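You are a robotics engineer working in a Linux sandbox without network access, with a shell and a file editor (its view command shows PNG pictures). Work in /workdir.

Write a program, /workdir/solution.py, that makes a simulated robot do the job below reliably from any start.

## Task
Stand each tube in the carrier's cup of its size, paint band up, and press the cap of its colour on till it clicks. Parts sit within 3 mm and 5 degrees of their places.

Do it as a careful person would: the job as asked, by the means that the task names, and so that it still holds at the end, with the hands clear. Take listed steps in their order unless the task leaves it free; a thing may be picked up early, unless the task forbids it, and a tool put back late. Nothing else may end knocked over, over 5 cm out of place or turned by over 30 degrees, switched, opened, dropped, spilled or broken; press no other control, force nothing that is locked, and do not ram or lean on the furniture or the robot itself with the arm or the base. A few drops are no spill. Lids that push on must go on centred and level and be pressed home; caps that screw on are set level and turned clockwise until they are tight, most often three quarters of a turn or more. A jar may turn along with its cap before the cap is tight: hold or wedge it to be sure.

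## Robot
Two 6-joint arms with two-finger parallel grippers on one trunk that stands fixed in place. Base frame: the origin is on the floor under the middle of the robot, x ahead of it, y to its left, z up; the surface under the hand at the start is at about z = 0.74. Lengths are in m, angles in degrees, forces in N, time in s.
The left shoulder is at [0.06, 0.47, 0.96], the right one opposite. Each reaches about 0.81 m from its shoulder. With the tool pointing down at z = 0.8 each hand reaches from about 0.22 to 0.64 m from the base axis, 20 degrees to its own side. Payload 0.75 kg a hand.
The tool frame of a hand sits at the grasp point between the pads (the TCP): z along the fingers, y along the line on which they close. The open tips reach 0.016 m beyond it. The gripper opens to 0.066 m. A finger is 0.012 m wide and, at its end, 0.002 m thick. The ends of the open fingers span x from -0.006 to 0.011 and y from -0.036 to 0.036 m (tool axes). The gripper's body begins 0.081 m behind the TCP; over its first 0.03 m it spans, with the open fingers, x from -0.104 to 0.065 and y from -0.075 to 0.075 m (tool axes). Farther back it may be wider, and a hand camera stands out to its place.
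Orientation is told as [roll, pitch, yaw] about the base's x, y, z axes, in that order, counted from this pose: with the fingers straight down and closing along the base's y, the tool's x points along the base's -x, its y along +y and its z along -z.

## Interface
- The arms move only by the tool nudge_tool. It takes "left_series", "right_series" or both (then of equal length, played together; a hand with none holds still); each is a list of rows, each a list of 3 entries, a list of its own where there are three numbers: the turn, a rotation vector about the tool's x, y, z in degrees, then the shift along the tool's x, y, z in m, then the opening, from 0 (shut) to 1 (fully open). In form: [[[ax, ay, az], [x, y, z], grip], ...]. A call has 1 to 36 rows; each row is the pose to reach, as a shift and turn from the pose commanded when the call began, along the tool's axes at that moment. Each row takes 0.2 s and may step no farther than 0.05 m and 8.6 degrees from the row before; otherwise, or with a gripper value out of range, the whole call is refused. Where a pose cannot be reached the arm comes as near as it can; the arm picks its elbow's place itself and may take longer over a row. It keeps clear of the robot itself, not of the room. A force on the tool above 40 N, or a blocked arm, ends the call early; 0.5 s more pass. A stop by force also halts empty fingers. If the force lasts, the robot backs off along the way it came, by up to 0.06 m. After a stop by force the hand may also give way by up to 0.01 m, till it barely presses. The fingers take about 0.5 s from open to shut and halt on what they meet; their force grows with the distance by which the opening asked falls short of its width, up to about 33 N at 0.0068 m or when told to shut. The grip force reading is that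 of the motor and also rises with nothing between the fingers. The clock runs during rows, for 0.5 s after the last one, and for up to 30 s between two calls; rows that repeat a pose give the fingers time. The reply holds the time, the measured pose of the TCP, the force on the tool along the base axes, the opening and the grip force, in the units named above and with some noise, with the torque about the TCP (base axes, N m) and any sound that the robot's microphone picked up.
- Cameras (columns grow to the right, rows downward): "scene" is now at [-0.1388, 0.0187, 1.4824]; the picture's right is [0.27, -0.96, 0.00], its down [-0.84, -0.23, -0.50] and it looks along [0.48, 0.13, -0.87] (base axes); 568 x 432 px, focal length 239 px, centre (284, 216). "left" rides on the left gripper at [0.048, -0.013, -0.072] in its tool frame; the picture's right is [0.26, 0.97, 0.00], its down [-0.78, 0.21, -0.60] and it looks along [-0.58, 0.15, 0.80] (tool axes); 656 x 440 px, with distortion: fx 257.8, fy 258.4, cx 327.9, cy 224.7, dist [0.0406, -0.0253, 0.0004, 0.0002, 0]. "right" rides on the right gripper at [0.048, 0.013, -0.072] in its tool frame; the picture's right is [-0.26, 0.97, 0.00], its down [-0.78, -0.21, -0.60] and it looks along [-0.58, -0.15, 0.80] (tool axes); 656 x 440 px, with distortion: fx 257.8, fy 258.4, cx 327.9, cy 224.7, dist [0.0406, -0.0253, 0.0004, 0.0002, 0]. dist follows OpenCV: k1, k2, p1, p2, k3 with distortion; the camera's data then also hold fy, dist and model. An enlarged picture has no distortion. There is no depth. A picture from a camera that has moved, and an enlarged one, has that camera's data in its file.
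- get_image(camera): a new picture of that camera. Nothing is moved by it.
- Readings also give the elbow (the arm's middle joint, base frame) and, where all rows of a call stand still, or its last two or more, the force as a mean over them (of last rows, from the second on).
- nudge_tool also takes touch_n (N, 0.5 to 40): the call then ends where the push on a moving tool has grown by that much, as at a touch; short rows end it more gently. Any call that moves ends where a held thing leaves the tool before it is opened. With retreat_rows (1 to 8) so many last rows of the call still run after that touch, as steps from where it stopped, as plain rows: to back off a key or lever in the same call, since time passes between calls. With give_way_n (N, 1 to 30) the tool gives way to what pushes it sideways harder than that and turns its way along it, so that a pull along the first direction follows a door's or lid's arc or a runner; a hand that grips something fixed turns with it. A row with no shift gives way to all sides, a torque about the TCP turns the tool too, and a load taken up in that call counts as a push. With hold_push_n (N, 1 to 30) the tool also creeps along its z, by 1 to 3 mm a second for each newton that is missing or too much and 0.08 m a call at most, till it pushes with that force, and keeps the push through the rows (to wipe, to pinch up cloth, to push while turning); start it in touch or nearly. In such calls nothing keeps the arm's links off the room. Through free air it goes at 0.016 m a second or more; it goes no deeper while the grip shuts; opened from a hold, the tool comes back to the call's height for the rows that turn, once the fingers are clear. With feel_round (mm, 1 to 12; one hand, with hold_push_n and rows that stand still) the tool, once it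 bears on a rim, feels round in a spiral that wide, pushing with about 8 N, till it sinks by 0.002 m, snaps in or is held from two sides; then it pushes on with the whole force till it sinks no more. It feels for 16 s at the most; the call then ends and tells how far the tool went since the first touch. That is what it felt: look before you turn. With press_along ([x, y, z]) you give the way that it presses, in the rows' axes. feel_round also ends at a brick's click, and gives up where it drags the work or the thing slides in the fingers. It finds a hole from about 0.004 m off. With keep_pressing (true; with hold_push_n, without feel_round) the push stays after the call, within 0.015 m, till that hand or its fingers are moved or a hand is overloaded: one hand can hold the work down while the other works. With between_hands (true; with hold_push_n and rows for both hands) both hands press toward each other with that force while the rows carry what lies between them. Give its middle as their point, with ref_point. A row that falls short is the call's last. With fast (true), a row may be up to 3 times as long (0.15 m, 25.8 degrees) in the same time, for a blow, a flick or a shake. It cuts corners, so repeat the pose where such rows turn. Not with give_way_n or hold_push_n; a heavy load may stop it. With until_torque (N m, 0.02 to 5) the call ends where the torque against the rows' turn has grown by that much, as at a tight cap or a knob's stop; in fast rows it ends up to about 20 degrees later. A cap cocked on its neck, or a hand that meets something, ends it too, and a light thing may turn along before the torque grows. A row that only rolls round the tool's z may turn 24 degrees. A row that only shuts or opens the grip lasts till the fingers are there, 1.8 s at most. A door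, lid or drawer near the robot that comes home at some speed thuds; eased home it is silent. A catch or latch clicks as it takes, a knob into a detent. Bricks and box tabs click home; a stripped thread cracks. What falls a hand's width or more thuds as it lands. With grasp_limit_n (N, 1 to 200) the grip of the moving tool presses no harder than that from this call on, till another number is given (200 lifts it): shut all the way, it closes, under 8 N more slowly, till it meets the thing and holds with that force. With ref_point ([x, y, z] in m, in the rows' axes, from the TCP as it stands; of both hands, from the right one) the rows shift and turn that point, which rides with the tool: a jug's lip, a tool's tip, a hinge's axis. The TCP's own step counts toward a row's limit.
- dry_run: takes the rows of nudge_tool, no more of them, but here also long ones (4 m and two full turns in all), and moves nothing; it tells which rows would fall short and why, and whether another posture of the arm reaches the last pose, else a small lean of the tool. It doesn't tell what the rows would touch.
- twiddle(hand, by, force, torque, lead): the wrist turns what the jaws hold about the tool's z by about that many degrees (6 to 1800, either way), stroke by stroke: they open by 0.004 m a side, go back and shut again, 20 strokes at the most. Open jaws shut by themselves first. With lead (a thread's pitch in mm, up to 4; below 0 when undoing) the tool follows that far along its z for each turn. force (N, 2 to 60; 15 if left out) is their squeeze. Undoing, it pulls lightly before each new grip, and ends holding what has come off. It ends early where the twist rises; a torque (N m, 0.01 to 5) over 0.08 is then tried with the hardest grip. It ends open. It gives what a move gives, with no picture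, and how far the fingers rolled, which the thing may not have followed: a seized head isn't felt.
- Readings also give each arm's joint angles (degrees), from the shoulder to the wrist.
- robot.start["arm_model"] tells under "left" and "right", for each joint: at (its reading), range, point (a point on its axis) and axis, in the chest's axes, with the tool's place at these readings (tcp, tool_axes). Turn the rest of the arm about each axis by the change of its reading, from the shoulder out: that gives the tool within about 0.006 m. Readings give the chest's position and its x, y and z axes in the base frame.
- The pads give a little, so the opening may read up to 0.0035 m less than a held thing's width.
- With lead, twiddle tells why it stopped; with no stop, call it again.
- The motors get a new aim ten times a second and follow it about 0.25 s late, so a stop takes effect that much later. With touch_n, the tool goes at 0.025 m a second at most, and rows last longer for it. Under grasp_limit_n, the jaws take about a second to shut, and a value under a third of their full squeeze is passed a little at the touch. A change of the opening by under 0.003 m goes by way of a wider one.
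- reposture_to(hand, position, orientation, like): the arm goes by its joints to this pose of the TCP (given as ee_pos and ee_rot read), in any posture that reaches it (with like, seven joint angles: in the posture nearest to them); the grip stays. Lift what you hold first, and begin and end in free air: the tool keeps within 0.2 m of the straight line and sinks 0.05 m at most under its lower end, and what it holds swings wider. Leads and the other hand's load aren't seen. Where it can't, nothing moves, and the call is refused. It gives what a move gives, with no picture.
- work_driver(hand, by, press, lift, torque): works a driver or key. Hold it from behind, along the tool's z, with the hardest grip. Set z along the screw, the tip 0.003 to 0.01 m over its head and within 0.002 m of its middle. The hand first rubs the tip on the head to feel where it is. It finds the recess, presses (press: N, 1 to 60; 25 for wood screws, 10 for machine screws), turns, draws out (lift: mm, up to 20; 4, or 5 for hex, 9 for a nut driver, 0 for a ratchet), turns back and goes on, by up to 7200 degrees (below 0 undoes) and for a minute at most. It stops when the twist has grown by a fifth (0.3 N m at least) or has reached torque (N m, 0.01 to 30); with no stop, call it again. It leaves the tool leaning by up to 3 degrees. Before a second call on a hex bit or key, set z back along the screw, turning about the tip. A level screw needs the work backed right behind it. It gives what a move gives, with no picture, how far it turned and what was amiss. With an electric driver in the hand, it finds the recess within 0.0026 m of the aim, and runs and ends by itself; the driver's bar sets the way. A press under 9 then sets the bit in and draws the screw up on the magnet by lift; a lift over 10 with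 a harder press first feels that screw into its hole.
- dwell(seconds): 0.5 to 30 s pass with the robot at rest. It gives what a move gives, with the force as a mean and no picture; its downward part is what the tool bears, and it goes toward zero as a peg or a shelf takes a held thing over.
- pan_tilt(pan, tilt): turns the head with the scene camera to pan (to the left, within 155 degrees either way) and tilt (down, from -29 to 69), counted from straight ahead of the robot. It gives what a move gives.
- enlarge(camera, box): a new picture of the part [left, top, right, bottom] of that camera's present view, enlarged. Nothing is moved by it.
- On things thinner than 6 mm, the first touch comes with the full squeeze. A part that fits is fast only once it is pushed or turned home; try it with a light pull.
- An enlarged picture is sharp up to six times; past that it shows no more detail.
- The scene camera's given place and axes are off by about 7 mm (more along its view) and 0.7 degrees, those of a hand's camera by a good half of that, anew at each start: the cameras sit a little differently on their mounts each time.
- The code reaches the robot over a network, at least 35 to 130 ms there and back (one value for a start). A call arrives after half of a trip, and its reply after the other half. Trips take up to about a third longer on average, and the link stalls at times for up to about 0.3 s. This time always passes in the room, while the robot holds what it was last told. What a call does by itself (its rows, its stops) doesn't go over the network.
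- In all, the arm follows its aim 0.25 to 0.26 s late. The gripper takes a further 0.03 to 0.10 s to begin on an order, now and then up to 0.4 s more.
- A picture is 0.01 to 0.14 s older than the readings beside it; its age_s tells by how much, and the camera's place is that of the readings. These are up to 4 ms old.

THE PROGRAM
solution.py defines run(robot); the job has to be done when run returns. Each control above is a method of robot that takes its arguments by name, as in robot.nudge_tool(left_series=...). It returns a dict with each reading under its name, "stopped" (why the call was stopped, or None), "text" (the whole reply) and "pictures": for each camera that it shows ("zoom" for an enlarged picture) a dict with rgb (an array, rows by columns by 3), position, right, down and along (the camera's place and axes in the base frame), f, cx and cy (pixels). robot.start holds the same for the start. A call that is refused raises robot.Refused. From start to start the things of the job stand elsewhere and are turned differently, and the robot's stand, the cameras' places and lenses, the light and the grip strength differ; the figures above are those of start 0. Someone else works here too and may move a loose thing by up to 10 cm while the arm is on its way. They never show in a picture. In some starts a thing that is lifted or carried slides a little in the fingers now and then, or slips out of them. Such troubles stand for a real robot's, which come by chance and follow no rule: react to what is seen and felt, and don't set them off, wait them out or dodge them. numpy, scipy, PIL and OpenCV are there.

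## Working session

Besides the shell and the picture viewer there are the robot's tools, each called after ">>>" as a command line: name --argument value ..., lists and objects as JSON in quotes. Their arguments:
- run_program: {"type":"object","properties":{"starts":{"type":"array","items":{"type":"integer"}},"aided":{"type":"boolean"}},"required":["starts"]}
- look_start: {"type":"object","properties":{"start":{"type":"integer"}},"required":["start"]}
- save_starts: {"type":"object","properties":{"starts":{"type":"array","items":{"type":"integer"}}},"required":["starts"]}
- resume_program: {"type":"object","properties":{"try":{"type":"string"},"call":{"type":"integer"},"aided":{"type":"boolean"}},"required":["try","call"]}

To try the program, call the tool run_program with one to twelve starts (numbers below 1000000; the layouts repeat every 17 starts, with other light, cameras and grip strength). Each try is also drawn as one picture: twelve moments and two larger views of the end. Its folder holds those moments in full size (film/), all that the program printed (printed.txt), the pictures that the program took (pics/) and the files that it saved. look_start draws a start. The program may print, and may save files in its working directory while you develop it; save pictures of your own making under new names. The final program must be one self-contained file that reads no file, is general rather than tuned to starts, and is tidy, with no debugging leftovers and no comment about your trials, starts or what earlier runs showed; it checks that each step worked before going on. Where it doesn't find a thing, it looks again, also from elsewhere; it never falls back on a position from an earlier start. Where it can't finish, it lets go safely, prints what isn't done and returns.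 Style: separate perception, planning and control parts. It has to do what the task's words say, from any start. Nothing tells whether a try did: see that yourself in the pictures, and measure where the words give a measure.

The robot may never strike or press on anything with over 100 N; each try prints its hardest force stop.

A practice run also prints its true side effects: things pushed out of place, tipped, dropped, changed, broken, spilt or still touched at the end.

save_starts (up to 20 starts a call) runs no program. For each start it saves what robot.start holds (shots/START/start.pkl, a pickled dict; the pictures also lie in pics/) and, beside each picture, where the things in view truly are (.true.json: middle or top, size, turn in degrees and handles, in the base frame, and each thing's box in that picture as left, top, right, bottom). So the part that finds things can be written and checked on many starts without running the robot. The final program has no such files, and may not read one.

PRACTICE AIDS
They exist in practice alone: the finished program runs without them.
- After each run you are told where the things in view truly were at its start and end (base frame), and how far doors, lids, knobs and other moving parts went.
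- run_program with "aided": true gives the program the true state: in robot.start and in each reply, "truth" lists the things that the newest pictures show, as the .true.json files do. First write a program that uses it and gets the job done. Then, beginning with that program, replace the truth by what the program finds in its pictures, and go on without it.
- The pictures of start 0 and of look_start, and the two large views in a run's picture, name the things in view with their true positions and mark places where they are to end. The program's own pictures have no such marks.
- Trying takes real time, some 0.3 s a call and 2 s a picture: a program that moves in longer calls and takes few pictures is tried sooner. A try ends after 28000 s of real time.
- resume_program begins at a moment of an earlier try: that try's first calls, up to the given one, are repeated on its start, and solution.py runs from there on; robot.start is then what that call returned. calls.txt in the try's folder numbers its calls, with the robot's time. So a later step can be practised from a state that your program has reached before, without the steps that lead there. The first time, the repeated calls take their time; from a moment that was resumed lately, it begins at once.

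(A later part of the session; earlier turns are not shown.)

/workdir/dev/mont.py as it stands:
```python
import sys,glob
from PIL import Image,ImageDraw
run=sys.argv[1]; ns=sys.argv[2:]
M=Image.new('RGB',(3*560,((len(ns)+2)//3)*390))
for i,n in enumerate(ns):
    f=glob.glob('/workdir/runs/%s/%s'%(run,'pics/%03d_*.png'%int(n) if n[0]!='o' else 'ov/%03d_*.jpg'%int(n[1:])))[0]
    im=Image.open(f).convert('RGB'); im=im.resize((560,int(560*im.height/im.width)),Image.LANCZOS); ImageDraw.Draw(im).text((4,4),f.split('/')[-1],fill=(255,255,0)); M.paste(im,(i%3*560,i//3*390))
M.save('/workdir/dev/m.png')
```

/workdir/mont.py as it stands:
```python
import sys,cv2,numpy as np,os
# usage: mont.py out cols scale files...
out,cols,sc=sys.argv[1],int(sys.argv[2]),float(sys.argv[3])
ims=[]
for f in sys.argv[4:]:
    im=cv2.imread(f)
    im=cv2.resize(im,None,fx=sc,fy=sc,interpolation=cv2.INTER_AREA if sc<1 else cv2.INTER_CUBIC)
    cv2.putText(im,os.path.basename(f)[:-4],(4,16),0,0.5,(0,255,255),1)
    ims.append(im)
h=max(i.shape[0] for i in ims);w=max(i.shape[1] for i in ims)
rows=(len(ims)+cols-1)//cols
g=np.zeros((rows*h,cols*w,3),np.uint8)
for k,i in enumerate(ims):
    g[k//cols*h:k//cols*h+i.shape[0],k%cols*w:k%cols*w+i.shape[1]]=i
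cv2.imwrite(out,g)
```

```bash
cd /workdir/dev; cat src/e_plan.py
```

```text
# --------------------------------------------------------------------------
# Planning
# --------------------------------------------------------------------------

Stance = namedtuple("Stance", "cost side grip q")
NO_STANCE = Stance(np.inf, None, None, None)


def cheapest(options):
    return min(options, key=lambda option: option.cost, default=NO_STANCE)


def possible(stance, deed):
    if stance.cost == np.inf:
        raise Setback("there is no way to " + deed)
    return stance


def dearer(stance, extra):
    return stance._replace(cost=stance.cost + extra)


def grip_pose(slant, height, depth):
    """A part's pose in the tool frame.

    The fingers are slanted from its axis, meet it so high above its middle,
    and hold it so far beyond the tool's centre point.
    """
    axes = tool_axes(0, slant).T
    return pose_of((PAD_X, 0, depth) - height * axes[:, 2], axes)


def grip_height(grip):
    return inverse(grip)[2, 3]


def usual_grips(part, pose=pose_of(UP), height=0.01):
    """The grips worth trying for a part that lies at a pose, with their costs."""
    if isinstance(part, Tube):
        depth = max(0.002, TABLE + 0.02 - pose[2, 3])
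        return [(abs(slant - 72) / 15, grip_pose(slant * DEG, height, depth))
                for slant in (58, 65, 72, 80, 90)]
    lean = lean_of(pose) / DEG
    slants = ((0, 15, 30, 40, 48, 55) if lean < 45 else
              (45, 55, 70, 90) if lean < 135 else (138, 144, 150))
    return [(abs(slant - 30) / 30, grip_pose(slant * DEG, 0.002 * np.sign(90 - slant), 0.009))
            for slant in slants]


def odd_grips(part, pose):
    """Grips that only serve to fetch a part from an awkward place."""
    if isinstance(part, Tube):
        depth, heights = max(0.002, TABLE + 0.02 - pose[2, 3]), (-0.04, -0.02, 0, 0.02, 0.04)
    else:
        depth, heights = 0.009, (0,)
    return [(100 * abs(height) + abs(slant - 90) / 30, grip_pose(way * slant * DEG, height, depth))
            for slant in (35, 45, 60, 75, 90, 105, 120, 135, 145)
            for way in (1, -1) for height in heights]


def opening_for(part):
    return min(2 * part.radius + 0.02, FULL_OPENING)


class Planner:
    """Chooses grips, postures and paths; postures are true joint angles."""

    LIFT = 0.06
    LEAST_GAP = 0.004
    TRAVEL_GAP = 0.03
    ROOM = np.array([[0.0, -0.75, TABLE], [0.83, 0.75, 1.4]])

    def __init__(self, belief, carrier):
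        self.belief, self.chains, self.carrier = belief, belief.chains, carrier
        self.unlucky = {side: np.zeros((0, 6)) for side in SIDES}

    # Single postures

    def obstacles(self, layout, without=()):
        kept = {part: pose for part, pose in layout.items()
                if part not in without and self.belief.parent.get(part) not in SIDES}
        return solids(kept, self.belief.fixtures + [DECK])

    def margin(self, side, q):
        return self.chains[side].margin(q - self.belief.errors[side][0])

    def strain(self, side, q):
        """How awkward a posture is: near a stop, straight, or like one that failed."""
        margin, wrist, elbow = self.margin(side, q) / DEG, abs(q[4]) / DEG, q[2] / DEG
        if margin < 2 or wrist < 10 or elbow < 22:
            return np.inf
        return (max(0, 12 - margin) ** 2 / 50 + max(0, 28 - wrist) ** 2 / 120
                + max(0, 70 - elbow) ** 2 / 700 + 0.25 * abs(q[3]) + 0.05 * abs(q[5])
                + np.sum(np.exp(-(length(self.unlucky[side] - q) / (25 * DEG)) ** 2)))

    def avoid(self, side):
        self.unlucky[side] = np.vstack([self.unlucky[side], self.belief.true_joints(side)])

    def follow(self, side, q, tool):
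        """The posture for a tool pose near a given one, if there is such."""
        near = [posture + np.round((q - posture) / (2 * np.pi)) * 2 * np.pi
                for posture in self.chains[side].postures(tool)]
        best = min(near, key=lambda posture: length(posture - q), default=None)
        if best is None or self.margin(side, best) < 0 or np.max(np.abs(best - q)) > 45 * DEG:
            return None
        return best

    def gap(self, side, q, opening, obstacles):
        fingers, body = self.chains[side].balls(q, opening)
        above_table = min(np.min(body[:, 2] - body[:, 3]),
                          np.min(fingers[:, 2] - fingers[:, 3]) + 0.02) - TABLE
        return min(obstacles.gap(np.vstack([fingers, body])), above_table)

    def stance(self, side, part, grip, pose, obstacles, way_out=UP):
        """The best posture that has the part at a pose and can draw back."""
        tool, options = pose @ inverse(grip), []
        drawn_back = shifted(tool, self.LIFT * way_out)
        eye = carry(tool, self.belief.local["camera", side][:3, 3]) + 0.01 * way_out
        for q in self.chains[side].postures(tool):
            roll = abs(q[3] - self.belief.joints[side][3])
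            cost = self.strain(side, q) + 0.12 * roll * self.dangles(side)
            back = self.follow(side, q, drawn_back) if cost < np.inf else None
            if back is None:
                continue
            gap = min(self.gap(side, posture, opening_for(part), obstacles)
                      for posture in (q, (q + back) / 2, back))
            if gap > self.LEAST_GAP:
                cost += 0.3 * min(self.strain(side, back), 5) + 4 * max(0, 1 - gap / 0.025) ** 2
                cost += 6 * obstacles.hide(eye, box_around(pose[:3, 3], 0.008), 0).mean()
                options.append(Stance(cost, side, grip, q))
        return cheapest(options)

    def best_stance(self, side, part, grip, pose, obstacles):
        """The best stance among the ways round the part's axis."""
        if abs(pose[2, 2]) > 0.7:
            spins = [(0, angle) for angle in np.arange(0, 360, 10) * DEG]
        else:
            down = np.arctan2(-pose[2, 1], -pose[2, 0]) - np.arctan2(grip[2, 1], grip[2, 0])
            spins = [((roll / 12) ** 2, down + roll * DEG) for roll in range(-30, 31, 10)]
        return cheapest(dearer(self.stance(side, part, grip, spun(pose, angle), obstacles), extra)
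                        for extra, angle in spins)

    # Moving a part

    def placing(self, side, part, grip, layout):
        obstacles = self.obstacles(layout, (part, part.mate) if isinstance(part, Cap) else (part,))
        return self.best_stance(side, part, grip, part.home(layout), obstacles)

    def pushing(self, cap, layout):
        """A stance with the shut fingertips just over a cap that sits on its tube."""
        options = []
        for side, slant in itertools.product(SIDES, np.array([0, 15, 30, 45, 60]) * DEG):
            grip = grip_pose(slant, cap.half + 0.003 + 0.0085 * np.sin(slant), 0.016)
            options.append(dearer(self.placing(side, cap, grip, layout), 3 * slant))
        return cheapest(options)

    def order(self, caps, failures):
        """The order in which finished tubes are least in the way of the rest.

        A part that keeps failing is left for later, where that shuts nothing in.
        """
        layout, row = self.belief.layout(), list(self.carrier.cups)

        def neighbours(cap, others):
            return frozenset(other for other in others
                             if abs(row.index(other.colour) - row.index(cap.colour)) == 1)

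        def effort(part, later):
            return min([100] + [extra + self.placing(side, part, grip, later).cost
                                for side in SIDES for extra, grip in usual_grips(part)])

        @functools.lru_cache(None)
        def cost_of(cap, done):
            later = dict(layout)
            for finished in done | {cap}:
                for part in (finished.mate, finished):
                    later[part] = part.home(later)
            return effort(cap.mate, later) + effort(cap, later)

        return min(itertools.permutations(caps), key=lambda order: sum(
            cost_of(cap, neighbours(cap, order[:i]))
            - 5 * i * ((failures[cap] + failures[cap.mate]) // 3) for i, cap in enumerate(order)))

    def meeting(self, tube, giver, giving_grip, taking_grip):
        """Stances for the giving and the taking hand, with the tube upright, if any."""
        obstacles, options = self.obstacles(self.belief.layout()), []
        for x, turn, spread in itertools.product((0.36, 0.44), (-20, 0, 20), (50, 65, 80)):
            stances = []
            for side, grip in ((giver, giving_grip), (OTHER[giver], taking_grip)):
                heading = rotation(0, 0, (turn - self.chains[side].sign * spread) * DEG)
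                fingers = inverse(grip)[:3, 2]
                pose = spun(pose_of((x, 0, 1.0), heading), -np.arctan2(fingers[1], fingers[0]))
                way_out = -pose[:3, :3] @ fingers
                stances.append(self.stance(side, tube, grip, pose, obstacles, way_out))
            options.append((sum(stance.cost for stance in stances) + (80 - spread) / 30, stances))
        for cost, stances in sorted(options, key=lambda option: option[0]):
            if cost < np.inf and self.LEAST_GAP < ball_gap(*(
                    np.vstack(self.chains[stance.side].balls(stance.q, opening_for(tube)))
                    for stance in stances)):
                return stances
        return None

    # Looking and travelling

    def viewpoint(self, side, target, bearing, rise, distance, roll):
        """The postures that show a target in the free part of the hand's picture."""
        sight = tool_axes(bearing, np.pi / 2 - rise)[:, 2]
        axes = rotation(*sight * roll) @ tool_axes(bearing, np.pi / 2 - rise - 16 * DEG)
        eye = target - distance * sight
        tool = pose_of(eye - axes @ self.chains[side].camera[:3, 3], axes)
        return eye, [q for q in self.chains[side].postures(tool) if self.strain(side, q) < np.inf]

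    def bearing(self, side, target):
        return np.arctan2(*(target - self.chains[side].shoulder)[1::-1])

    def calibration_postures(self, side, target):
        """A few very different postures from which the hand sees the target."""
        obstacles, postures = self.obstacles(self.belief.layout()), []
        for turn, rise, roll in ((0, 70, 0), (0, 65, 70), (35, 35, 0), (-35, 35, 0), (0, 65, -70)):
            for distance in (0.27, 0.31, 0.36, 0.42):
                _, options = self.viewpoint(side, target, self.bearing(side, target) + turn * DEG,
                                            rise * DEG, distance, roll * DEG)
                options = [q for q in options if self.gap(side, q, FULL_OPENING, obstacles) > 0.055]
                if options:
                    postures.append(min(options, key=lambda q: self.strain(side, q)))
                    break
        return postures

    def overlooking(self, side, target):
        """A posture from which the hand looks steeply down on the target, if any."""
        obstacles = self.obstacles(self.belief.layout())
        for rise, distance, turn in itertools.product(
                (70, 55, 42, 95), (0.32, 0.38, 0.45), (0, 30, -30)):
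            eye, options = self.viewpoint(side, target, self.bearing(side, target) + turn * DEG,
                                          rise * DEG, distance, 0)
            if Cylinders(DECK).hide(eye, target[None], 0)[0]:
                continue
            for q in sorted(options, key=lambda q: self.strain(side, q)):
                high = self.chains[side].pose(q)[2, 3] > TABLE + 0.19
                if high and self.gap(side, q, FULL_OPENING, obstacles) > 0.055:
                    return q
        return None

    def waiting(self, part, stance):
        """A posture above a stance, with the part clear of any tube that stands."""
        tool, home = self.chains[stance.side].pose(stance.q), part.home(self.belief.layout())
        tops = [pose[2, 3] + other.half for other, pose in self.belief.layout().items()
                if self.belief.parent[other] in self.belief.parts]
        least = part.depth + 0.035
        highest = max([top + 0.015 - (home[2, 3] - part.half) for top in tops] + [least])
        posture = stance.q
        for rise in np.linspace(0, highest, 7):
            above = self.follow(stance.side, posture, shifted(tool, rise * UP))
            if above is None or np.max(np.abs(above - posture)) > 25 * DEG:
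                if rise <= least:
                    raise Setback("there is no way to wait above the " + part.mate.name)
                break
            posture = above
        return posture

    def watching(self, side, points, worker):
        """A posture that shows the points from across the working hand's way."""
        other, target = OTHER[side], points.mean(axis=0)
        obstacles = self.obstacles(self.belief.layout())
        standing = self.obstacles(self.belief.layout(), (self.carrier,))
        at_work = np.vstack(self.chains[other].balls(worker, FULL_OPENING))
        swept = np.vstack([at_work, at_work + (0, 0, 0.04, 0), self.belief.arm_balls(other)])
        across = self.chains[other].pose(worker)[:3, 1]
        options = []
        for turn, rise, distance, roll in itertools.product(
                np.arange(-90, 91, 15), (25, 38, 50), (0.24, 0.3, 0.38, 0.46), (0, -50, 50)):
            bearing = self.bearing(side, target) + turn * DEG
            eye, postures = self.viewpoint(side, target, bearing, rise * DEG, distance, roll * DEG)
            if postures:
                blocked = balls_hide(at_work, eye, points) | standing.hide(eye, points, 0.004)
                cost = (10 * blocked.mean() + 6 * distance + abs(rise - 35) / 30
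                        + 2 * (1 - abs(across[:2] @ (np.cos(bearing), np.sin(bearing)))))
                options += [Stance(cost + 0.5 * self.strain(side, q), side, None, q)
                            for q in postures]
        for option in sorted(options, key=lambda option: option.cost):
            balls = np.vstack(self.chains[side].balls(option.q, FULL_OPENING))
            room = min(self.gap(side, option.q, FULL_OPENING, obstacles), ball_gap(balls, swept))
            if room > 0.04:
                return option.q
        return None

    def dangles(self, side):
        """Whether the hand's load hangs so far below the grip that it must stay upright."""
        held = self.belief.held_by(side)
        return held is not None and grip_height(self.belief.local[held]) > 0.025

    def parked(self, side):
        chain = self.chains[side]
        place = chain.shoulder + (0.24, 0.08 * chain.sign, 0.06)
        posture = chain.postures(pose_of(place, tool_axes(self.bearing(side, place), 0)))[0]
        if self.dangles(side):
            axis = self.belief.local[self.belief.held_by(side)][:3, 2]
            posture[4] -= np.clip(np.arctan2(-axis[0], -axis[2]), 0, np.pi / 2)
        return posture

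    def travel_gap(self, side):
        """A function that tells how much room a posture leaves the arm and its load."""
        belief, chain = self.belief, self.chains[side]
        obstacles, other = self.obstacles(belief.layout()), belief.arm_balls(OTHER[side])
        held, foreign = belief.held_by(side), belief.held_by(OTHER[side])
        load = carry_balls(belief.local[held], held.balls()) if held else np.zeros((0, 4))
        if foreign:
            other = np.vstack([other, carry_balls(belief.pose(foreign), foreign.balls())])

        def gap(q):
            tool = chain.pose(q)
            balls = np.vstack(chain.balls(q, belief.openings[side]) + (carry_balls(tool, load),))
            walls = min(np.min(tool[:3, 3] - self.ROOM[0]), np.min(self.ROOM[1] - tool[:3, 3]))
            return min(obstacles.gap(balls), ball_gap(balls, other), walls,
                       np.min(balls[:, 2] - balls[:, 3]) - TABLE)

        return gap

    def route(self, side, goal):
        """Postures to pass through, in straight lines of the joints, to the goal.

        A tighter way is taken only where there is no roomy one.
        """
        chain, start, gap = self.chains[side], self.belief.true_joints(side), self.travel_gap(side)
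        ends = [(chain.pose(q)[:3, 3], gap(q) - 0.003) for q in (start, goal)]

        def needed(q, squeeze):
            place = chain.pose(q)[:3, 3]
            roomy = min([self.TRAVEL_GAP]
                        + [room + 0.1 * length(place - end) for end, room in ends])
            return min(roomy, max(roomy - squeeze, self.LEAST_GAP))

        def clear(path, squeeze):
            for a, b in zip(path, path[1:]):
                count = int(np.max(np.abs(b - a)) / (3 * DEG)) + 2
                if any(gap(q) < needed(q, squeeze) for q in np.linspace(a, b, count)):
                    return False
            return True

        def raised(q, rise):
            above = self.follow(side, q, shifted(chain.pose(q), rise * UP)) if rise else None
            return [] if above is None else [above]

        def paths():
            rises = sorted(itertools.product((0, 0.05, 0.1, 0.15), repeat=2), key=sum)
            legs = [([start] + raised(start, first), raised(goal, last) + [goal])
                    for first, last in rises]
            for head, tail in legs:
                yield head + tail
            random = np.random.default_rng(0)
            for head, tail in 20 * legs:
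                detour = random.normal((0, -0.35, 0, 0, 0, 0), (0.25, 0.2, 0.25, 0.4, 0.4, 0.4))
                detour = np.clip((start + goal) / 2 + detour, chain.low + 0.1, chain.high - 0.1)
                yield head + [detour] + tail

        for squeeze, path in itertools.product((0, 0.012), paths()):
            if clear(path, squeeze):
                return path[1:]
        raise Setback("there is no free way for the %s arm" % side)


def remembered(method):
    """Lets a method work out its result only once for the same arguments."""
    @functools.wraps(method)
    def recall(self, *arguments):
        key = (method,) + tuple(np.asarray(argument).tobytes() for argument in arguments)
        if key not in self.results:
            self.results[key] = method(self, *arguments)
        return self.results[key]

    return recall


class Itinerary:
    """Chooses how a part gets home: straight, through the other hand or by way of the table.

    The cost of a stance includes that of the steps which have to follow it.
    """

    EASY, DETOUR = 8, 5
    GRIPS_APART = 0.04

    def __init__(self, planner, part):
        self.planner, self.part, self.layout = planner, part, planner.belief.layout()
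        self.obstacles, self.results = planner.obstacles(self.layout, (part,)), {}

    @remembered
    def stance(self, side, grip, pose):
        return self.planner.best_stance(side, self.part, grip, pose, self.obstacles)

    @remembered
    def placing(self, side, grip):
        return self.planner.placing(side, self.part, grip, self.layout)

    @remembered
    def taking_over(self, giver, grip):
        """The other hand's stance at a tube's home, with a grip beside the giver's.

        A tube that is held near its foot would swing over when raised upright.
        """
        tube, held_at = self.part, grip_height(grip)
        if not isinstance(tube, Tube) or held_at < -0.025:
            return NO_STANCE
        stances = [dearer(self.placing(OTHER[giver], other), extra + self.DETOUR)
                   for height in (held_at + self.GRIPS_APART, held_at - self.GRIPS_APART)
                   if -0.01 < height < tube.half - 0.012
                   for extra, other in usual_grips(tube, height=height)]
        for stance in sorted(stances, key=lambda stance: stance.cost):
            if stance.cost < np.inf and self.planner.meeting(tube, giver, grip, stance.grip):
                return stance
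        return NO_STANCE

    @remembered
    def rests(self, upright):
        """Poses in which the part can rest on the table, the roomy and central ones first."""
        part = self.part
        height = (part.half if upright else
                  max(part.radius, 0.017) if isinstance(part, Tube) else part.radius)
        spots = itertools.product(np.arange(0.28, 0.65, 0.06), np.arange(-0.36, 0.37, 0.06),
                                  [TABLE + height])
        poses = ([pose_of(spot) for spot in spots] if upright else
                 [lying(spot, turn) for spot in spots for turn in np.arange(0, 360, 45) * DEG])
        rooms = [self.obstacles.gap(carry_balls(pose, part.balls())) for pose in poses]
        ranks = np.argsort([0.3 * length(pose[:2, 3] - (0.42, 0)) - min(room, 0.1)
                            for pose, room in zip(poses, rooms)])
        return [poses[i] for i in ranks if rooms[i] > 0.04][:30 if upright else 200]

    def setting_down(self, side, grip):
        """The best of the first few stances that put the part where it can be gripped anew.

        A cap is stood on its rim if the hand then clears the table.
        """
        upright = isinstance(self.part, Cap) and -grip[2, 2] > np.cos(62 * DEG)
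        stances = ((self.stance(side, grip, rest), rest) for rest in self.rests(upright))
        options = (dearer(stance, self.usual_picking(rest).cost)
                   for stance, rest in stances if stance.cost < self.EASY)
        options = (option for option in options if option.cost < np.inf)
        return dearer(cheapest(itertools.islice(options, 6 if upright else 24)), self.DETOUR)

    def putting_away(self, side, grip):
        """A stance that puts the part down anyhow, if need be on one of its ends."""
        def tipped(rest, angle):
            end = pose_of(np.sign(angle) * self.part.half * UP)
            return rest @ end @ pose_of(axes=rotation(0, angle, 0)) @ inverse(end)

        return cheapest(dearer(self.stance(side, grip, tipped(rest, angle * DEG)), abs(angle) / 2)
                        for rest in self.rests(False) for angle in range(-60, 61, 20))

    def passing_on(self, side, grip):
        taking = self.taking_over(side, grip)
        return taking if taking.cost < np.inf else self.setting_down(side, grip)

    def picking(self, pose, grips, onward, least=0):
        """The best stance for picking the part, given what each grip costs later on."""
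        best = NO_STANCE
        stances = [dearer(self.stance(side, grip, pose), extra)
                   for side in SIDES for extra, grip in grips]
        for stance in sorted(stances, key=lambda stance: stance.cost):
            if stance.cost + least < best.cost:
                best = cheapest([best, dearer(stance, onward(stance.side, stance.grip).cost)])
        return best

    def picking_or(self, pose, detour):
        """Pick the part to place it at once or, where that is hard, to make a detour."""
        best = self.picking(pose, usual_grips(self.part, pose), self.placing)
        if best.cost <= self.EASY:
            return best
        low_grips = usual_grips(self.part, pose, height=-0.006)
        return cheapest([best, self.picking(pose, low_grips, detour, self.DETOUR)])

    @remembered
    def usual_picking(self, pose):
        return self.picking_or(pose, self.taking_over)

    def first_step(self):
        """The stance in which to pick the part where it lies."""
        pose = self.layout[self.part]
        best = self.picking_or(pose, self.passing_on)
        if best.cost == np.inf:
            best = self.picking(pose, odd_grips(self.part, pose), self.next_step)
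        return best

    def next_step(self, side, grip):
        """The stance to which a held part goes next."""
        direct = self.placing(side, grip)
        if direct.cost <= self.EASY:
            return direct
        return cheapest([direct, self.passing_on(side, grip)])
```

```bash
cd /workdir/dev; export OMP_NUM_THREADS=1; python3 mont.py 041_start127 o494 o506 o509 o512 o518 o546 o548 o581 o583
```

```text
(no output)
```

View /workdir/dev/m.png

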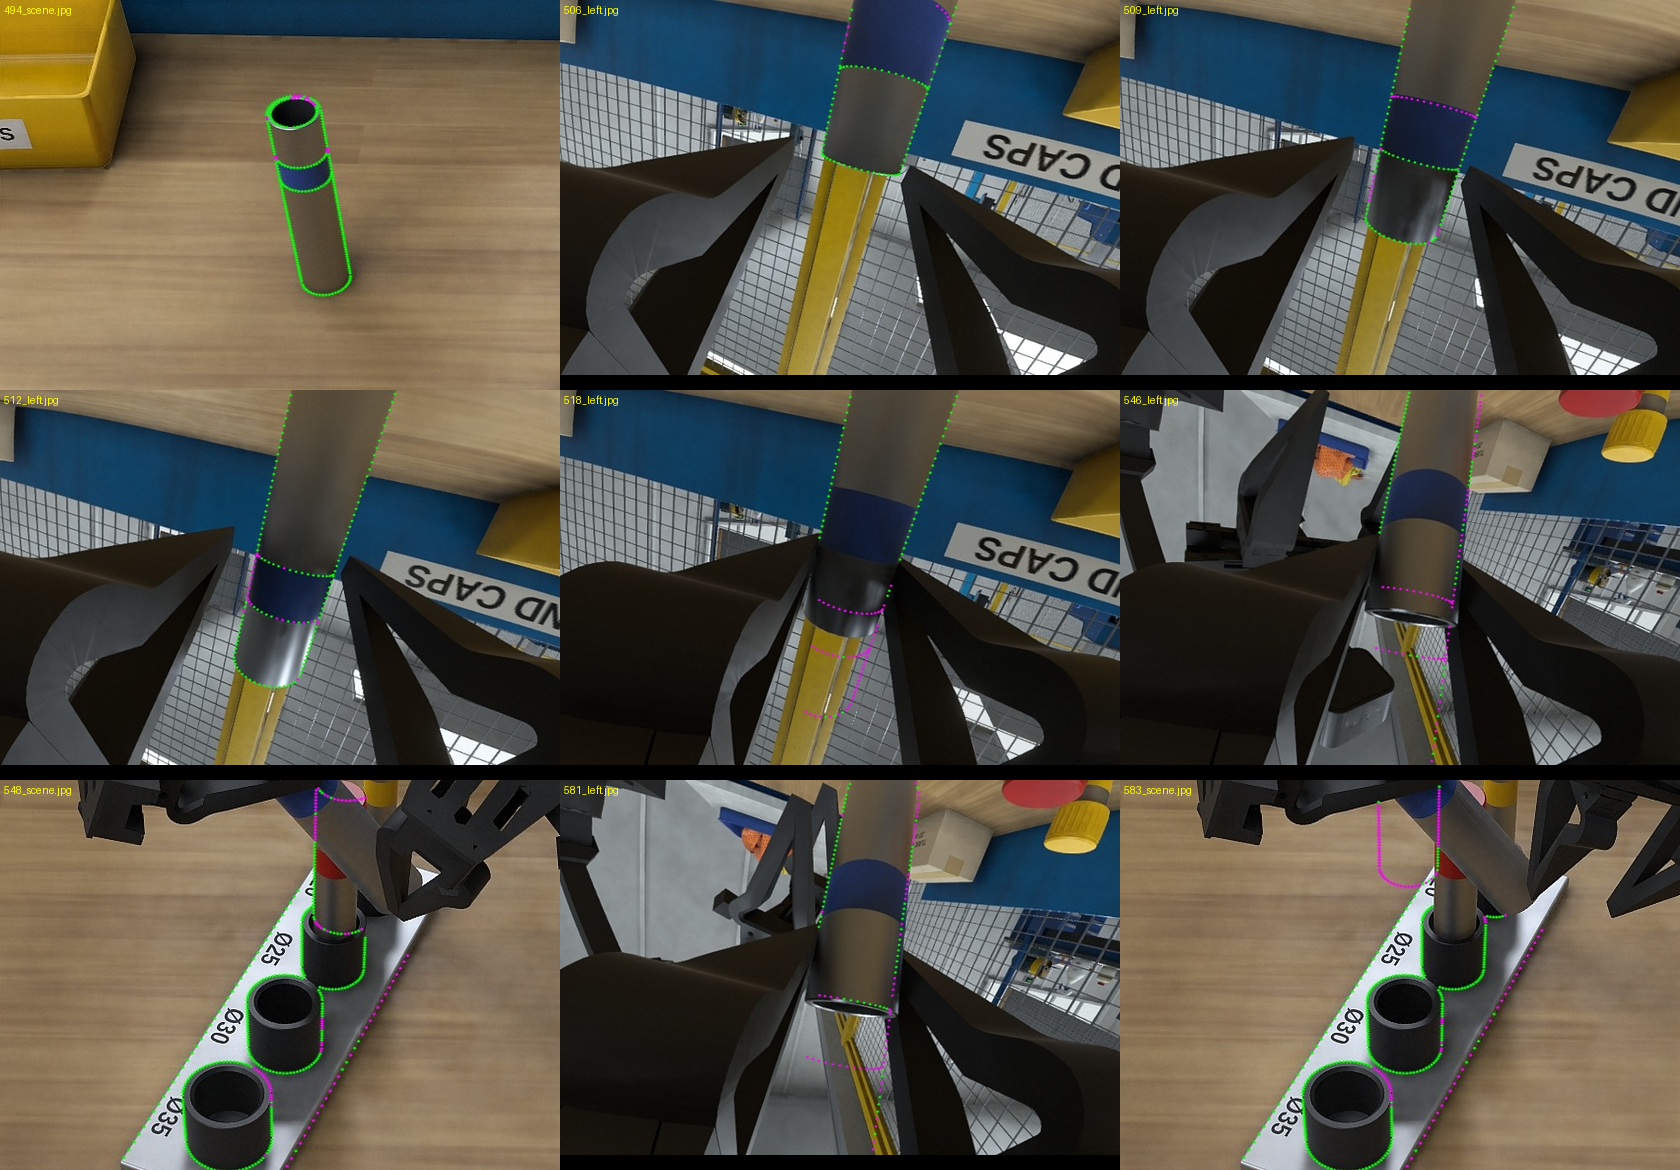

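```bash
cd /workdir/dev; cat t49.py; echo ------; cat res.py; echo -----; cat r1.py; echo -----; cat ld.py; echo ----; cat dbg.py; echo ----; cat drop.py; ls ../runs/041_start127/st | tr '\n' ' '
```

```text
"""shares of right and reversed carrier guesses"""
from t47 import *
seen=set(); out=[]
for run in sorted(glob.glob('/workdir/runs/0[234]*'))[int(sys.argv[1])::2]:
    k=run.split('start')[-1]
    if k in seen or run.split('/')[-1][:3] in ('035','037','034'): continue
    try:
        if 'pan_tilt' not in ''.join(open(run+'/calls.txt').readlines()[:14]): continue
        s,pl,truth=survey(run)
    except Exception as e: continue
    seen.add(k)
    fs=sorted(glob.glob(run+'/pics/*.png'),key=lambda f:int(f.split('/')[-1].split('_')[0]))
    j=[j for j,f in enumerate(fs) if f.endswith('scene.png') and not f.endswith('000_scene.png')][0]
    views=[View('scene',dict(json.load(open(f[:-3]+'json')),rgb=cv2.imread(f)[:,:,::-1].copy())) for f in fs[j+3:j+6] if 'zoom' in f]
    e=Eyes.__new__(Eyes); e.belief=s.belief; s.eyes=e; s.close_ups=views; e.take=lambda *a: s.overviews[0]
    T=truth[pl.carrier]; good=[0]; flip=[0]; other=[0]
    for g in next(s.carrier_guesses(pl.carrier)):
        sh=s.try_guess(pl.carrier,g)[0]
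        (other if length(g.pose[:3,3]-T[:3,3])>0.06 else good if g.pose[:3,0]@T[:3,0]>0 else flip).append(sh)
    out.append((max(good),max(flip),max(other)))
    if max(good)<0.8 or max(good)-max(flip)<0.15: print(run,out[-1],flush=True)
print(len(out),np.percentile(out,[0,5,50,95,100],axis=0))
------

# practice only: go on from a saved state
def _restore(self, r, robot):
    S = pickle.load(open(RESUME, 'rb')); N = {p.name: p for p in self.parts}; b = self.belief
    for k, v in S['belief'].items(): setattr(b, k, v)
    b.parent = {N.get(k, k): N.get(v, v) for k, v in S['parent'].items()}
    b.local = {N.get(k, k): v for k, v in S['local'].items()}
    for s, a in self.rig.arms.items():
        for k, v in S['arms'][s].items(): setattr(a, k, v)
    self.skills.clicked = {N[n] for n in S['clicked']}; self.uncalibrated = []
    for n in FORGET: b.forget(N[n])
    self.rig.move('dwell', seconds=0.5); self.eyes.take('scene')
def _restart(self, robot):
    S = pickle.load(open(RESUME, 'rb'))
    for c, p in S['start']['pictures'].items(): p['rgb'] = np.zeros((432, 568, 3) if c == 'scene' else (440, 656, 3), np.uint8)
    robot.start = S['start']
wrap(Job, '__init__', before=_restart, after=_restore)
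-----
RESUME='/workdir/runs/036_start106/st/0974.pkl'; FORGET=[]
-----
"""load a state dump into a belief and planner"""
import pickle,glob
from core import *
np.set_printoptions(precision=2, suppress=True, linewidth=200)
def load(run,n):
    run='/workdir/runs/'+run
    first=pickle.load(open(sorted(glob.glob(run+'/st/*.pkl'))[0],'rb'))
    S=pickle.load(open(run+'/st/%04d.pkl'%n,'rb')); start=S['start'] or pickle.load(open('/workdir/shots/%d/start.pkl'%(int(run.split('start')[-1])%17),'rb'))
    carrier=Carrier(); tubes={c:Tube(c,carrier) for c in TUBE_RADII}; caps={c:Cap(tubes[c]) for c in TUBE_RADII}
    parts=[carrier,*tubes.values(),*caps.values()]; N={p.name:p for p in parts}
    b=Belief({s:Chain(s,start) for s in SIDES},parts)
    for k,v in S['belief'].items(): setattr(b,k,v)
    b.parent={N.get(k,k):N.get(v,v) for k,v in S['parent'].items()}
    b.local={N.get(k,k):v for k,v in S['local'].items()}
    pl=Planner(b,carrier); pl.tubes=tubes; pl.caps=caps; return b,pl,S
----


# ======================= practice-only instrumentation =======================
import pickle, time, traceback, copy, os
np.set_printoptions(precision=2, suppress=True, linewidth=200)
OUT = None
DBG = dict(n=0, real=0, truth={}, looks=[], calls=[], job=None, pics=0)
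def say(*a): print(*a, file=OUT, flush=True)
def truth_pose(part):
    t = DBG['truth'].get(part.name)
    if t is None: return None
    c = np.array(t['centre'], float)
    if isinstance(part, Carrier):
        R = rotation(0, 0, t['yaw'] * DEG)
        return pose_of(np.r_[c[:2], TABLE] + R @ (0, 0.006, 0), R)
    return pose_of(c)
def note_truth(reply):
    for t in reply.get('truth', []) or []:
        n = t['name']
        if n == 'tube carrier': n = 'carrier'
        elif n.endswith('banded tube'): n = n.split()[0] + ' tube'
        elif n == 'end cap':
            n = {26: 'yellow', 31: 'red', 36: 'blue', 41: 'green'}.get(int(round(t['size'][0] * 1000)), '?') + ' cap'
        else: continue
        old = DBG['truth'].get(n)
        job = DBG['job']
        if old and job and length(np.array(old['centre']) - t['centre']) > 0.012:
            part = [p for p in job.parts if p.name == n]
            if part and job.belief.parent.get(part[0]) not in SIDES: say('   ## MOVED', DBG['n'], n, old['centre'], '->', t['centre'], t['yaw'], t['tilt'])
        DBG['truth'][n] = t
def err(belief, part):
    T = truth_pose(part)
    if T is None or not belief.knows(part): return ''
    return 'err %s tilt %s/%.1f' % ((belief.pose(part)[:3, 3] - T[:3, 3]) * 1000, DBG['truth'][part.name]['tilt'], lean_of(belief.pose(part)) / DEG)
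def wrap(cls, name, before=None, after=None):
    f = getattr(cls, name)
    def g(self, *a, **k):
        if before: before(self, *a, **k)
        r = f(self, *a, **k)
        if after: after(self, r, *a, **k)
        return r
    setattr(cls, name, g)
def _call(self, r, name, **k):
    DBG['n'] += 1; DBG['real'] += 1
    note_truth(r)
    DBG['force'] = {s: r[s + '_contact_force'] for s in SIDES if s + '_contact_force' in r} or DBG.get('force')
    DBG['calls'].append(dict(n=DBG['n'], name=name, kw=k, r={a: b for a, b in r.items() if a not in ('pictures', 'text')}))
    if r.get('stopped'): say('   ## STOP', DBG['n'], name, r['stopped'])
    if r.get('heard'): say('   ## heard', DBG['n'], r['heard'])
wrap(Rig, 'call', after=_call)
def _admit(self, view, camera, picture):
    view.n = DBG['n']; view.meta = {a: b for a, b in picture.items() if a != 'rgb'}
wrap(Eyes, 'admit', after=_admit)
def _sight_before(self, view, part, leeway=None):
    DBG['snap'] = pickle.dumps(self.belief.__dict__) if False else None
def overlay(eyes, view, part, s):
    if not hasattr(view, 'canvas'): view.canvas = np.ascontiguousarray(view.rgb[:, :, ::-1].astype(np.uint8))
    fit = OutlineFit(view, part, eyes.hider(view, part)); tr = fit.trace(s.pose)
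    if not tr.count: return
    off, found = fit.find_edges(tr, 1.5 * max(1.0, np.median(tr.scale) / 4000))
    for p, o, f, sc in zip(tr.pixels, off, found, tr.scale):
        cv2.circle(view.canvas, tuple(int(v) for v in p * 16), 14, (0, 255, 0) if f and abs(o) < 1.7 * np.hypot(.45, .00015 * sc) else (255, 0, 255), -1, cv2.LINE_AA, 4)
    os.makedirs('ov', exist_ok=True); cv2.imwrite('ov/%03d_%s.jpg' % (view.n, view.node[1]), view.canvas, [1, 92])
    return tr.count
def _sight(self, s, view, part, leeway=None):
    DBG['last'] = (view, part, s, leeway is not None)
    if DBG.get('infind') and s is not None and not self.convincing(s):
        say('      poor', view.n, view.node[1], part.name, 'seen %.2f share %.2f surprise %.1f' % (s.seen, s.share, s.surprise))
wrap(Eyes, 'sight', after=_sight)
def _find_before(self, view, part, *a):
    DBG['infind'] = True
    b = self.belief
    DBG['looks'].append(dict(n=view.n, camera=view.node[1], meta=view.meta, part=part.name, joints=copy.deepcopy(b.joints), openings=dict(b.openings),
        errors=copy.deepcopy(b.errors), expect=b.expect(part, view.node), cam=b.pose(view.node), layout={p.name: T for p, T in b.layout().items()},
        parents={p.name: getattr(b.parent[p], 'name', b.parent[p]) for p in b.layout()}, truth=copy.deepcopy(DBG['truth'])))
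    DBG['prev'] = b.expect(part, view.node)[0]
def _find(self, r, view, part, *a):
    DBG['infind'] = False
    _, _, s, wide = DBG['last']; DBG['looks'][-1].update(result=r, sighting=None if s is None else tuple(s))
    if s is None: return
    cnt = overlay(self, view, part, s)
    d = (self.belief.pose(view.node)[:3, :3] @ (s.pose[:3, 3] - DBG['prev'][:3, 3])) * 1000
    say('    ', view.n, view.node[1], part.name, r + (' WIDE' if wide else ''), 'n', cnt, 'share %.2f sur %.1f' % (s.share, s.surprise), 'innov', d, err(self.belief, part))
wrap(Eyes, 'find', _find_before, _find)
def _search(self, r, part):
    say('   search', part.name, r, self.belief.pose(part)[:3, 3] * 1000 if r else '', err(self.belief, part))
    if r: self.confirm(part)
wrap(Survey, 'search', after=_search)
def _init(self, r, robot):
    DBG.update(n=0, real=0, truth={}, looks=[], calls=[], setbacks=0)
    DBG['job'] = self; DBG['start'] = robot.start; note_truth(robot.start)
wrap(Job, '__init__', after=_init)
def arm_report(b):
    for s in SIDES:
        sd = np.sqrt(np.diag(b.covariance))
        say('  ', s, 'off', b.errors[s][0] / DEG, 'sd', sd[b.block[s]][:6] / DEG, 'flex', b.errors[s][1] / DEG)
        if s in b.mounts:
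            say('      mount', to_twist(inverse(b.mounts[s]) @ b.local['camera', s]) * np.r_[[1000] * 3, [1 / DEG] * 3], 'sd', sd[b.block['camera', s]] * np.r_[[1000] * 3, [1 / DEG] * 3])
def short(x):
    return getattr(x, 'name', None) or (x if isinstance(x, (str, int, float, Exception)) else '')
for _cls in (Job, Skills):
  for _name in [n for n, f in vars(_cls).items() if callable(f) and not isinstance(f, staticmethod) and not n.startswith('_') and n not in QUIET]:
    def _b(self, *a, _name=_name, **k):
        say('%d [%.0fs cpu %.0f] %s' % (DBG['n'], time.time() - DBG['t0'], time.process_time(), _name), *[short(x) for x in a])
    wrap(_cls, _name, before=_b)
def _observed(self, r, side, parts, helpers=(), focus=None):
    if len(parts) == 2 and self.belief.parent.get(parts[1]) == side:
        part = parts[1]; b = self.belief
        end = carry(b.pose(part), -part.half * UP) - self.mouth(part)
        sd = np.sqrt(np.diag(b.expect(part, parts[0])[1]))[:3] * 1000
        say('   => offset', end * 1000, 'sd', sd, 'lean %.1f' % (lean_of(b.pose(part)) / DEG), 'local', b.local[part][:3, 3] * 1000, 'slant %.1f' % (np.arccos(-b.local[part][2, 2]) / DEG), 'F', DBG['force'][side], 'w %.1f' % (self.arms[side].width * 1000))
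wrap(Eyes, 'observe', after=lambda self, r, *a, **k: _observed(DBG['job'].skills, r, *a, **k))
def _brought(self, r, side, tool):
    now = self.belief.pose(side)
    say('      step', DBG['n'], 'miss', (now[:3, 3] - tool[:3, 3]) * 1000, 'turn', tool[:3, :3] @ to_twist(inverse(tool) @ now)[3:] / DEG, 'F', DBG['force'][side])
wrap(Skills, 'bring', after=_brought)
def _ran(self, r, start, posture):
    b = self.belief; now = b.pose(self.side); tool = self.chain.pose(posture)
    say('      runup', DBG['n'], 'miss', (now[:3, 3] - tool[:3, 3]) * 1000, 'dq', (posture - start) / DEG, 'q', posture / DEG)
wrap(Arm, 'run_up', after=_ran)
def _sunk(self, r, side, part, gap):
    end = carry(self.belief.pose(part), -part.half * UP) - self.mouth(part)
    say('      sunk', DBG['n'], part.name, 'to %.1f' % (gap * 1000), end * 1000, 'F', DBG['force'][side])
wrap(Skills, 'sink', after=_sunk)
wrap(Job, 'calibrate', after=lambda self, r, side: arm_report(self.belief))
def node_name(n): return getattr(n, 'name', n)
def dump_state(job, *a):
    b = job.belief; os.makedirs('st', exist_ok=True)
    S = dict(start={k: (v if k != 'pictures' else {c: {a: b for a, b in p.items() if a != 'rgb'} for c, p in v.items()}) for k, v in DBG['start'].items()},
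        belief={k: getattr(b, k) for k in ('joints', 'openings', 'errors', 'mounts', 'fixtures', 'covariance')},
        parent={node_name(k): node_name(v) for k, v in b.parent.items()}, local={node_name(k): v for k, v in b.local.items()},
        arms={s: {k: getattr(a, k) for k in ('q', 'aim', 'width', 'trims', 'opening')} for s, a in job.rig.arms.items()},
        order=[c.colour for c in job.order], truth=DBG['truth'], n=DBG['n'], real=DBG['real'], clicked=[p.name for p in job.skills.clicked])
    DBG['dumped'] = True
    pickle.dump(S, open('st/%04d.pkl' % DBG['real'], 'wb'))
wrap(Job, 'advance', before=dump_state); wrap(Job, 'take_stock', before=dump_state)
def _note(self, r, part, setback):
    DBG['setbacks'] = DBG.get('setbacks', 0) + 1
    if DBG['setbacks'] > DBG.get('limit', 14): raise SystemExit('too many setbacks (practice limit)')
wrap(Job, 'note', after=_note)
EXTRA
_run = run
def run(robot):
    global OUT
    DBG['t0'] = time.time(); OUT = open('out.txt', 'w')
    try:
        _run(robot)
    except BaseException:
        say(traceback.format_exc()); raise
    finally:
        say('end', DBG['n'], 'calls', round(time.time() - DBG['t0']), 's', 'cpu %.0f' % time.process_time(), 'peak MB', __import__('resource').getrusage(0).ru_maxrss // 1024)
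        if DBG['job']: arm_report(DBG['job'].belief)
        pickle.dump(dict(looks=DBG['looks'], calls=DBG['calls']), open('log.pkl', 'wb'))
----

# practice only: let each part fall once, some moves after it was picked
DROP = dict(count=None, done=set())
def _picked(self, r, part, stance):
    DBG['limit'] = 16
    if 'rnd' not in DBG or DBG['n'] < DBG.get('lastpick', 0): DBG['rnd'] = np.random.default_rng(int(abs(DBG['start']['left_ee_pos'][0]) * 1e4) + int(DBG['start']['pictures']['scene']['f'] * 100)); DROP['done'] = set()
    DBG['lastpick'] = DBG['n']
    if part.name not in DROP['done'] and (DROP_KINDS in part.name):
        DROP.update(count=int(DBG['rnd'].integers(1, 7)), side=stance.side); DROP['done'].add(part.name)
wrap(Skills, 'pick', after=_picked)
def _sent(self, r, aim):
    if DROP['count'] is not None and self.side == DROP['side']:
        DROP['count'] -= 1
        if DROP['count'] <= 0 and self.belief.held_by(self.side):
            DROP['count'] = None
            say('   ## DROP', DBG['n'], self.belief.held_by(self.side).name, self.belief.pose(self.belief.held_by(self.side))[:3, 3].round(3) * 1000)
            self.set_fingers(self.width + 0.006); self.set_fingers(0); self.stopped = True
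            raise Setback('practice drop')
wrap(Arm, 'send', after=_sent)
DROP_KINDS = 'tube'
0000.pkl 0110.pkl 0136.pkl 0169.pkl 0218.pkl 0243.pkl 0295.pkl 0321.pkl 0369.pkl 0393.pkl 0446.pkl 0472.pkl 0477.pkl 0497.pkl 0518.pkl 0535.pkl 0548.pkl 0571.pkl 0583.pkl 0603.pkl 0615.pkl 0635.pkl 0638.pkl 0656.pkl 0673.pkl 0717.pkl 0742.pkl 0793.pkl 0818.pkl 0847.pkl 0902.pkl 0925.pkl 0968.pkl 
```

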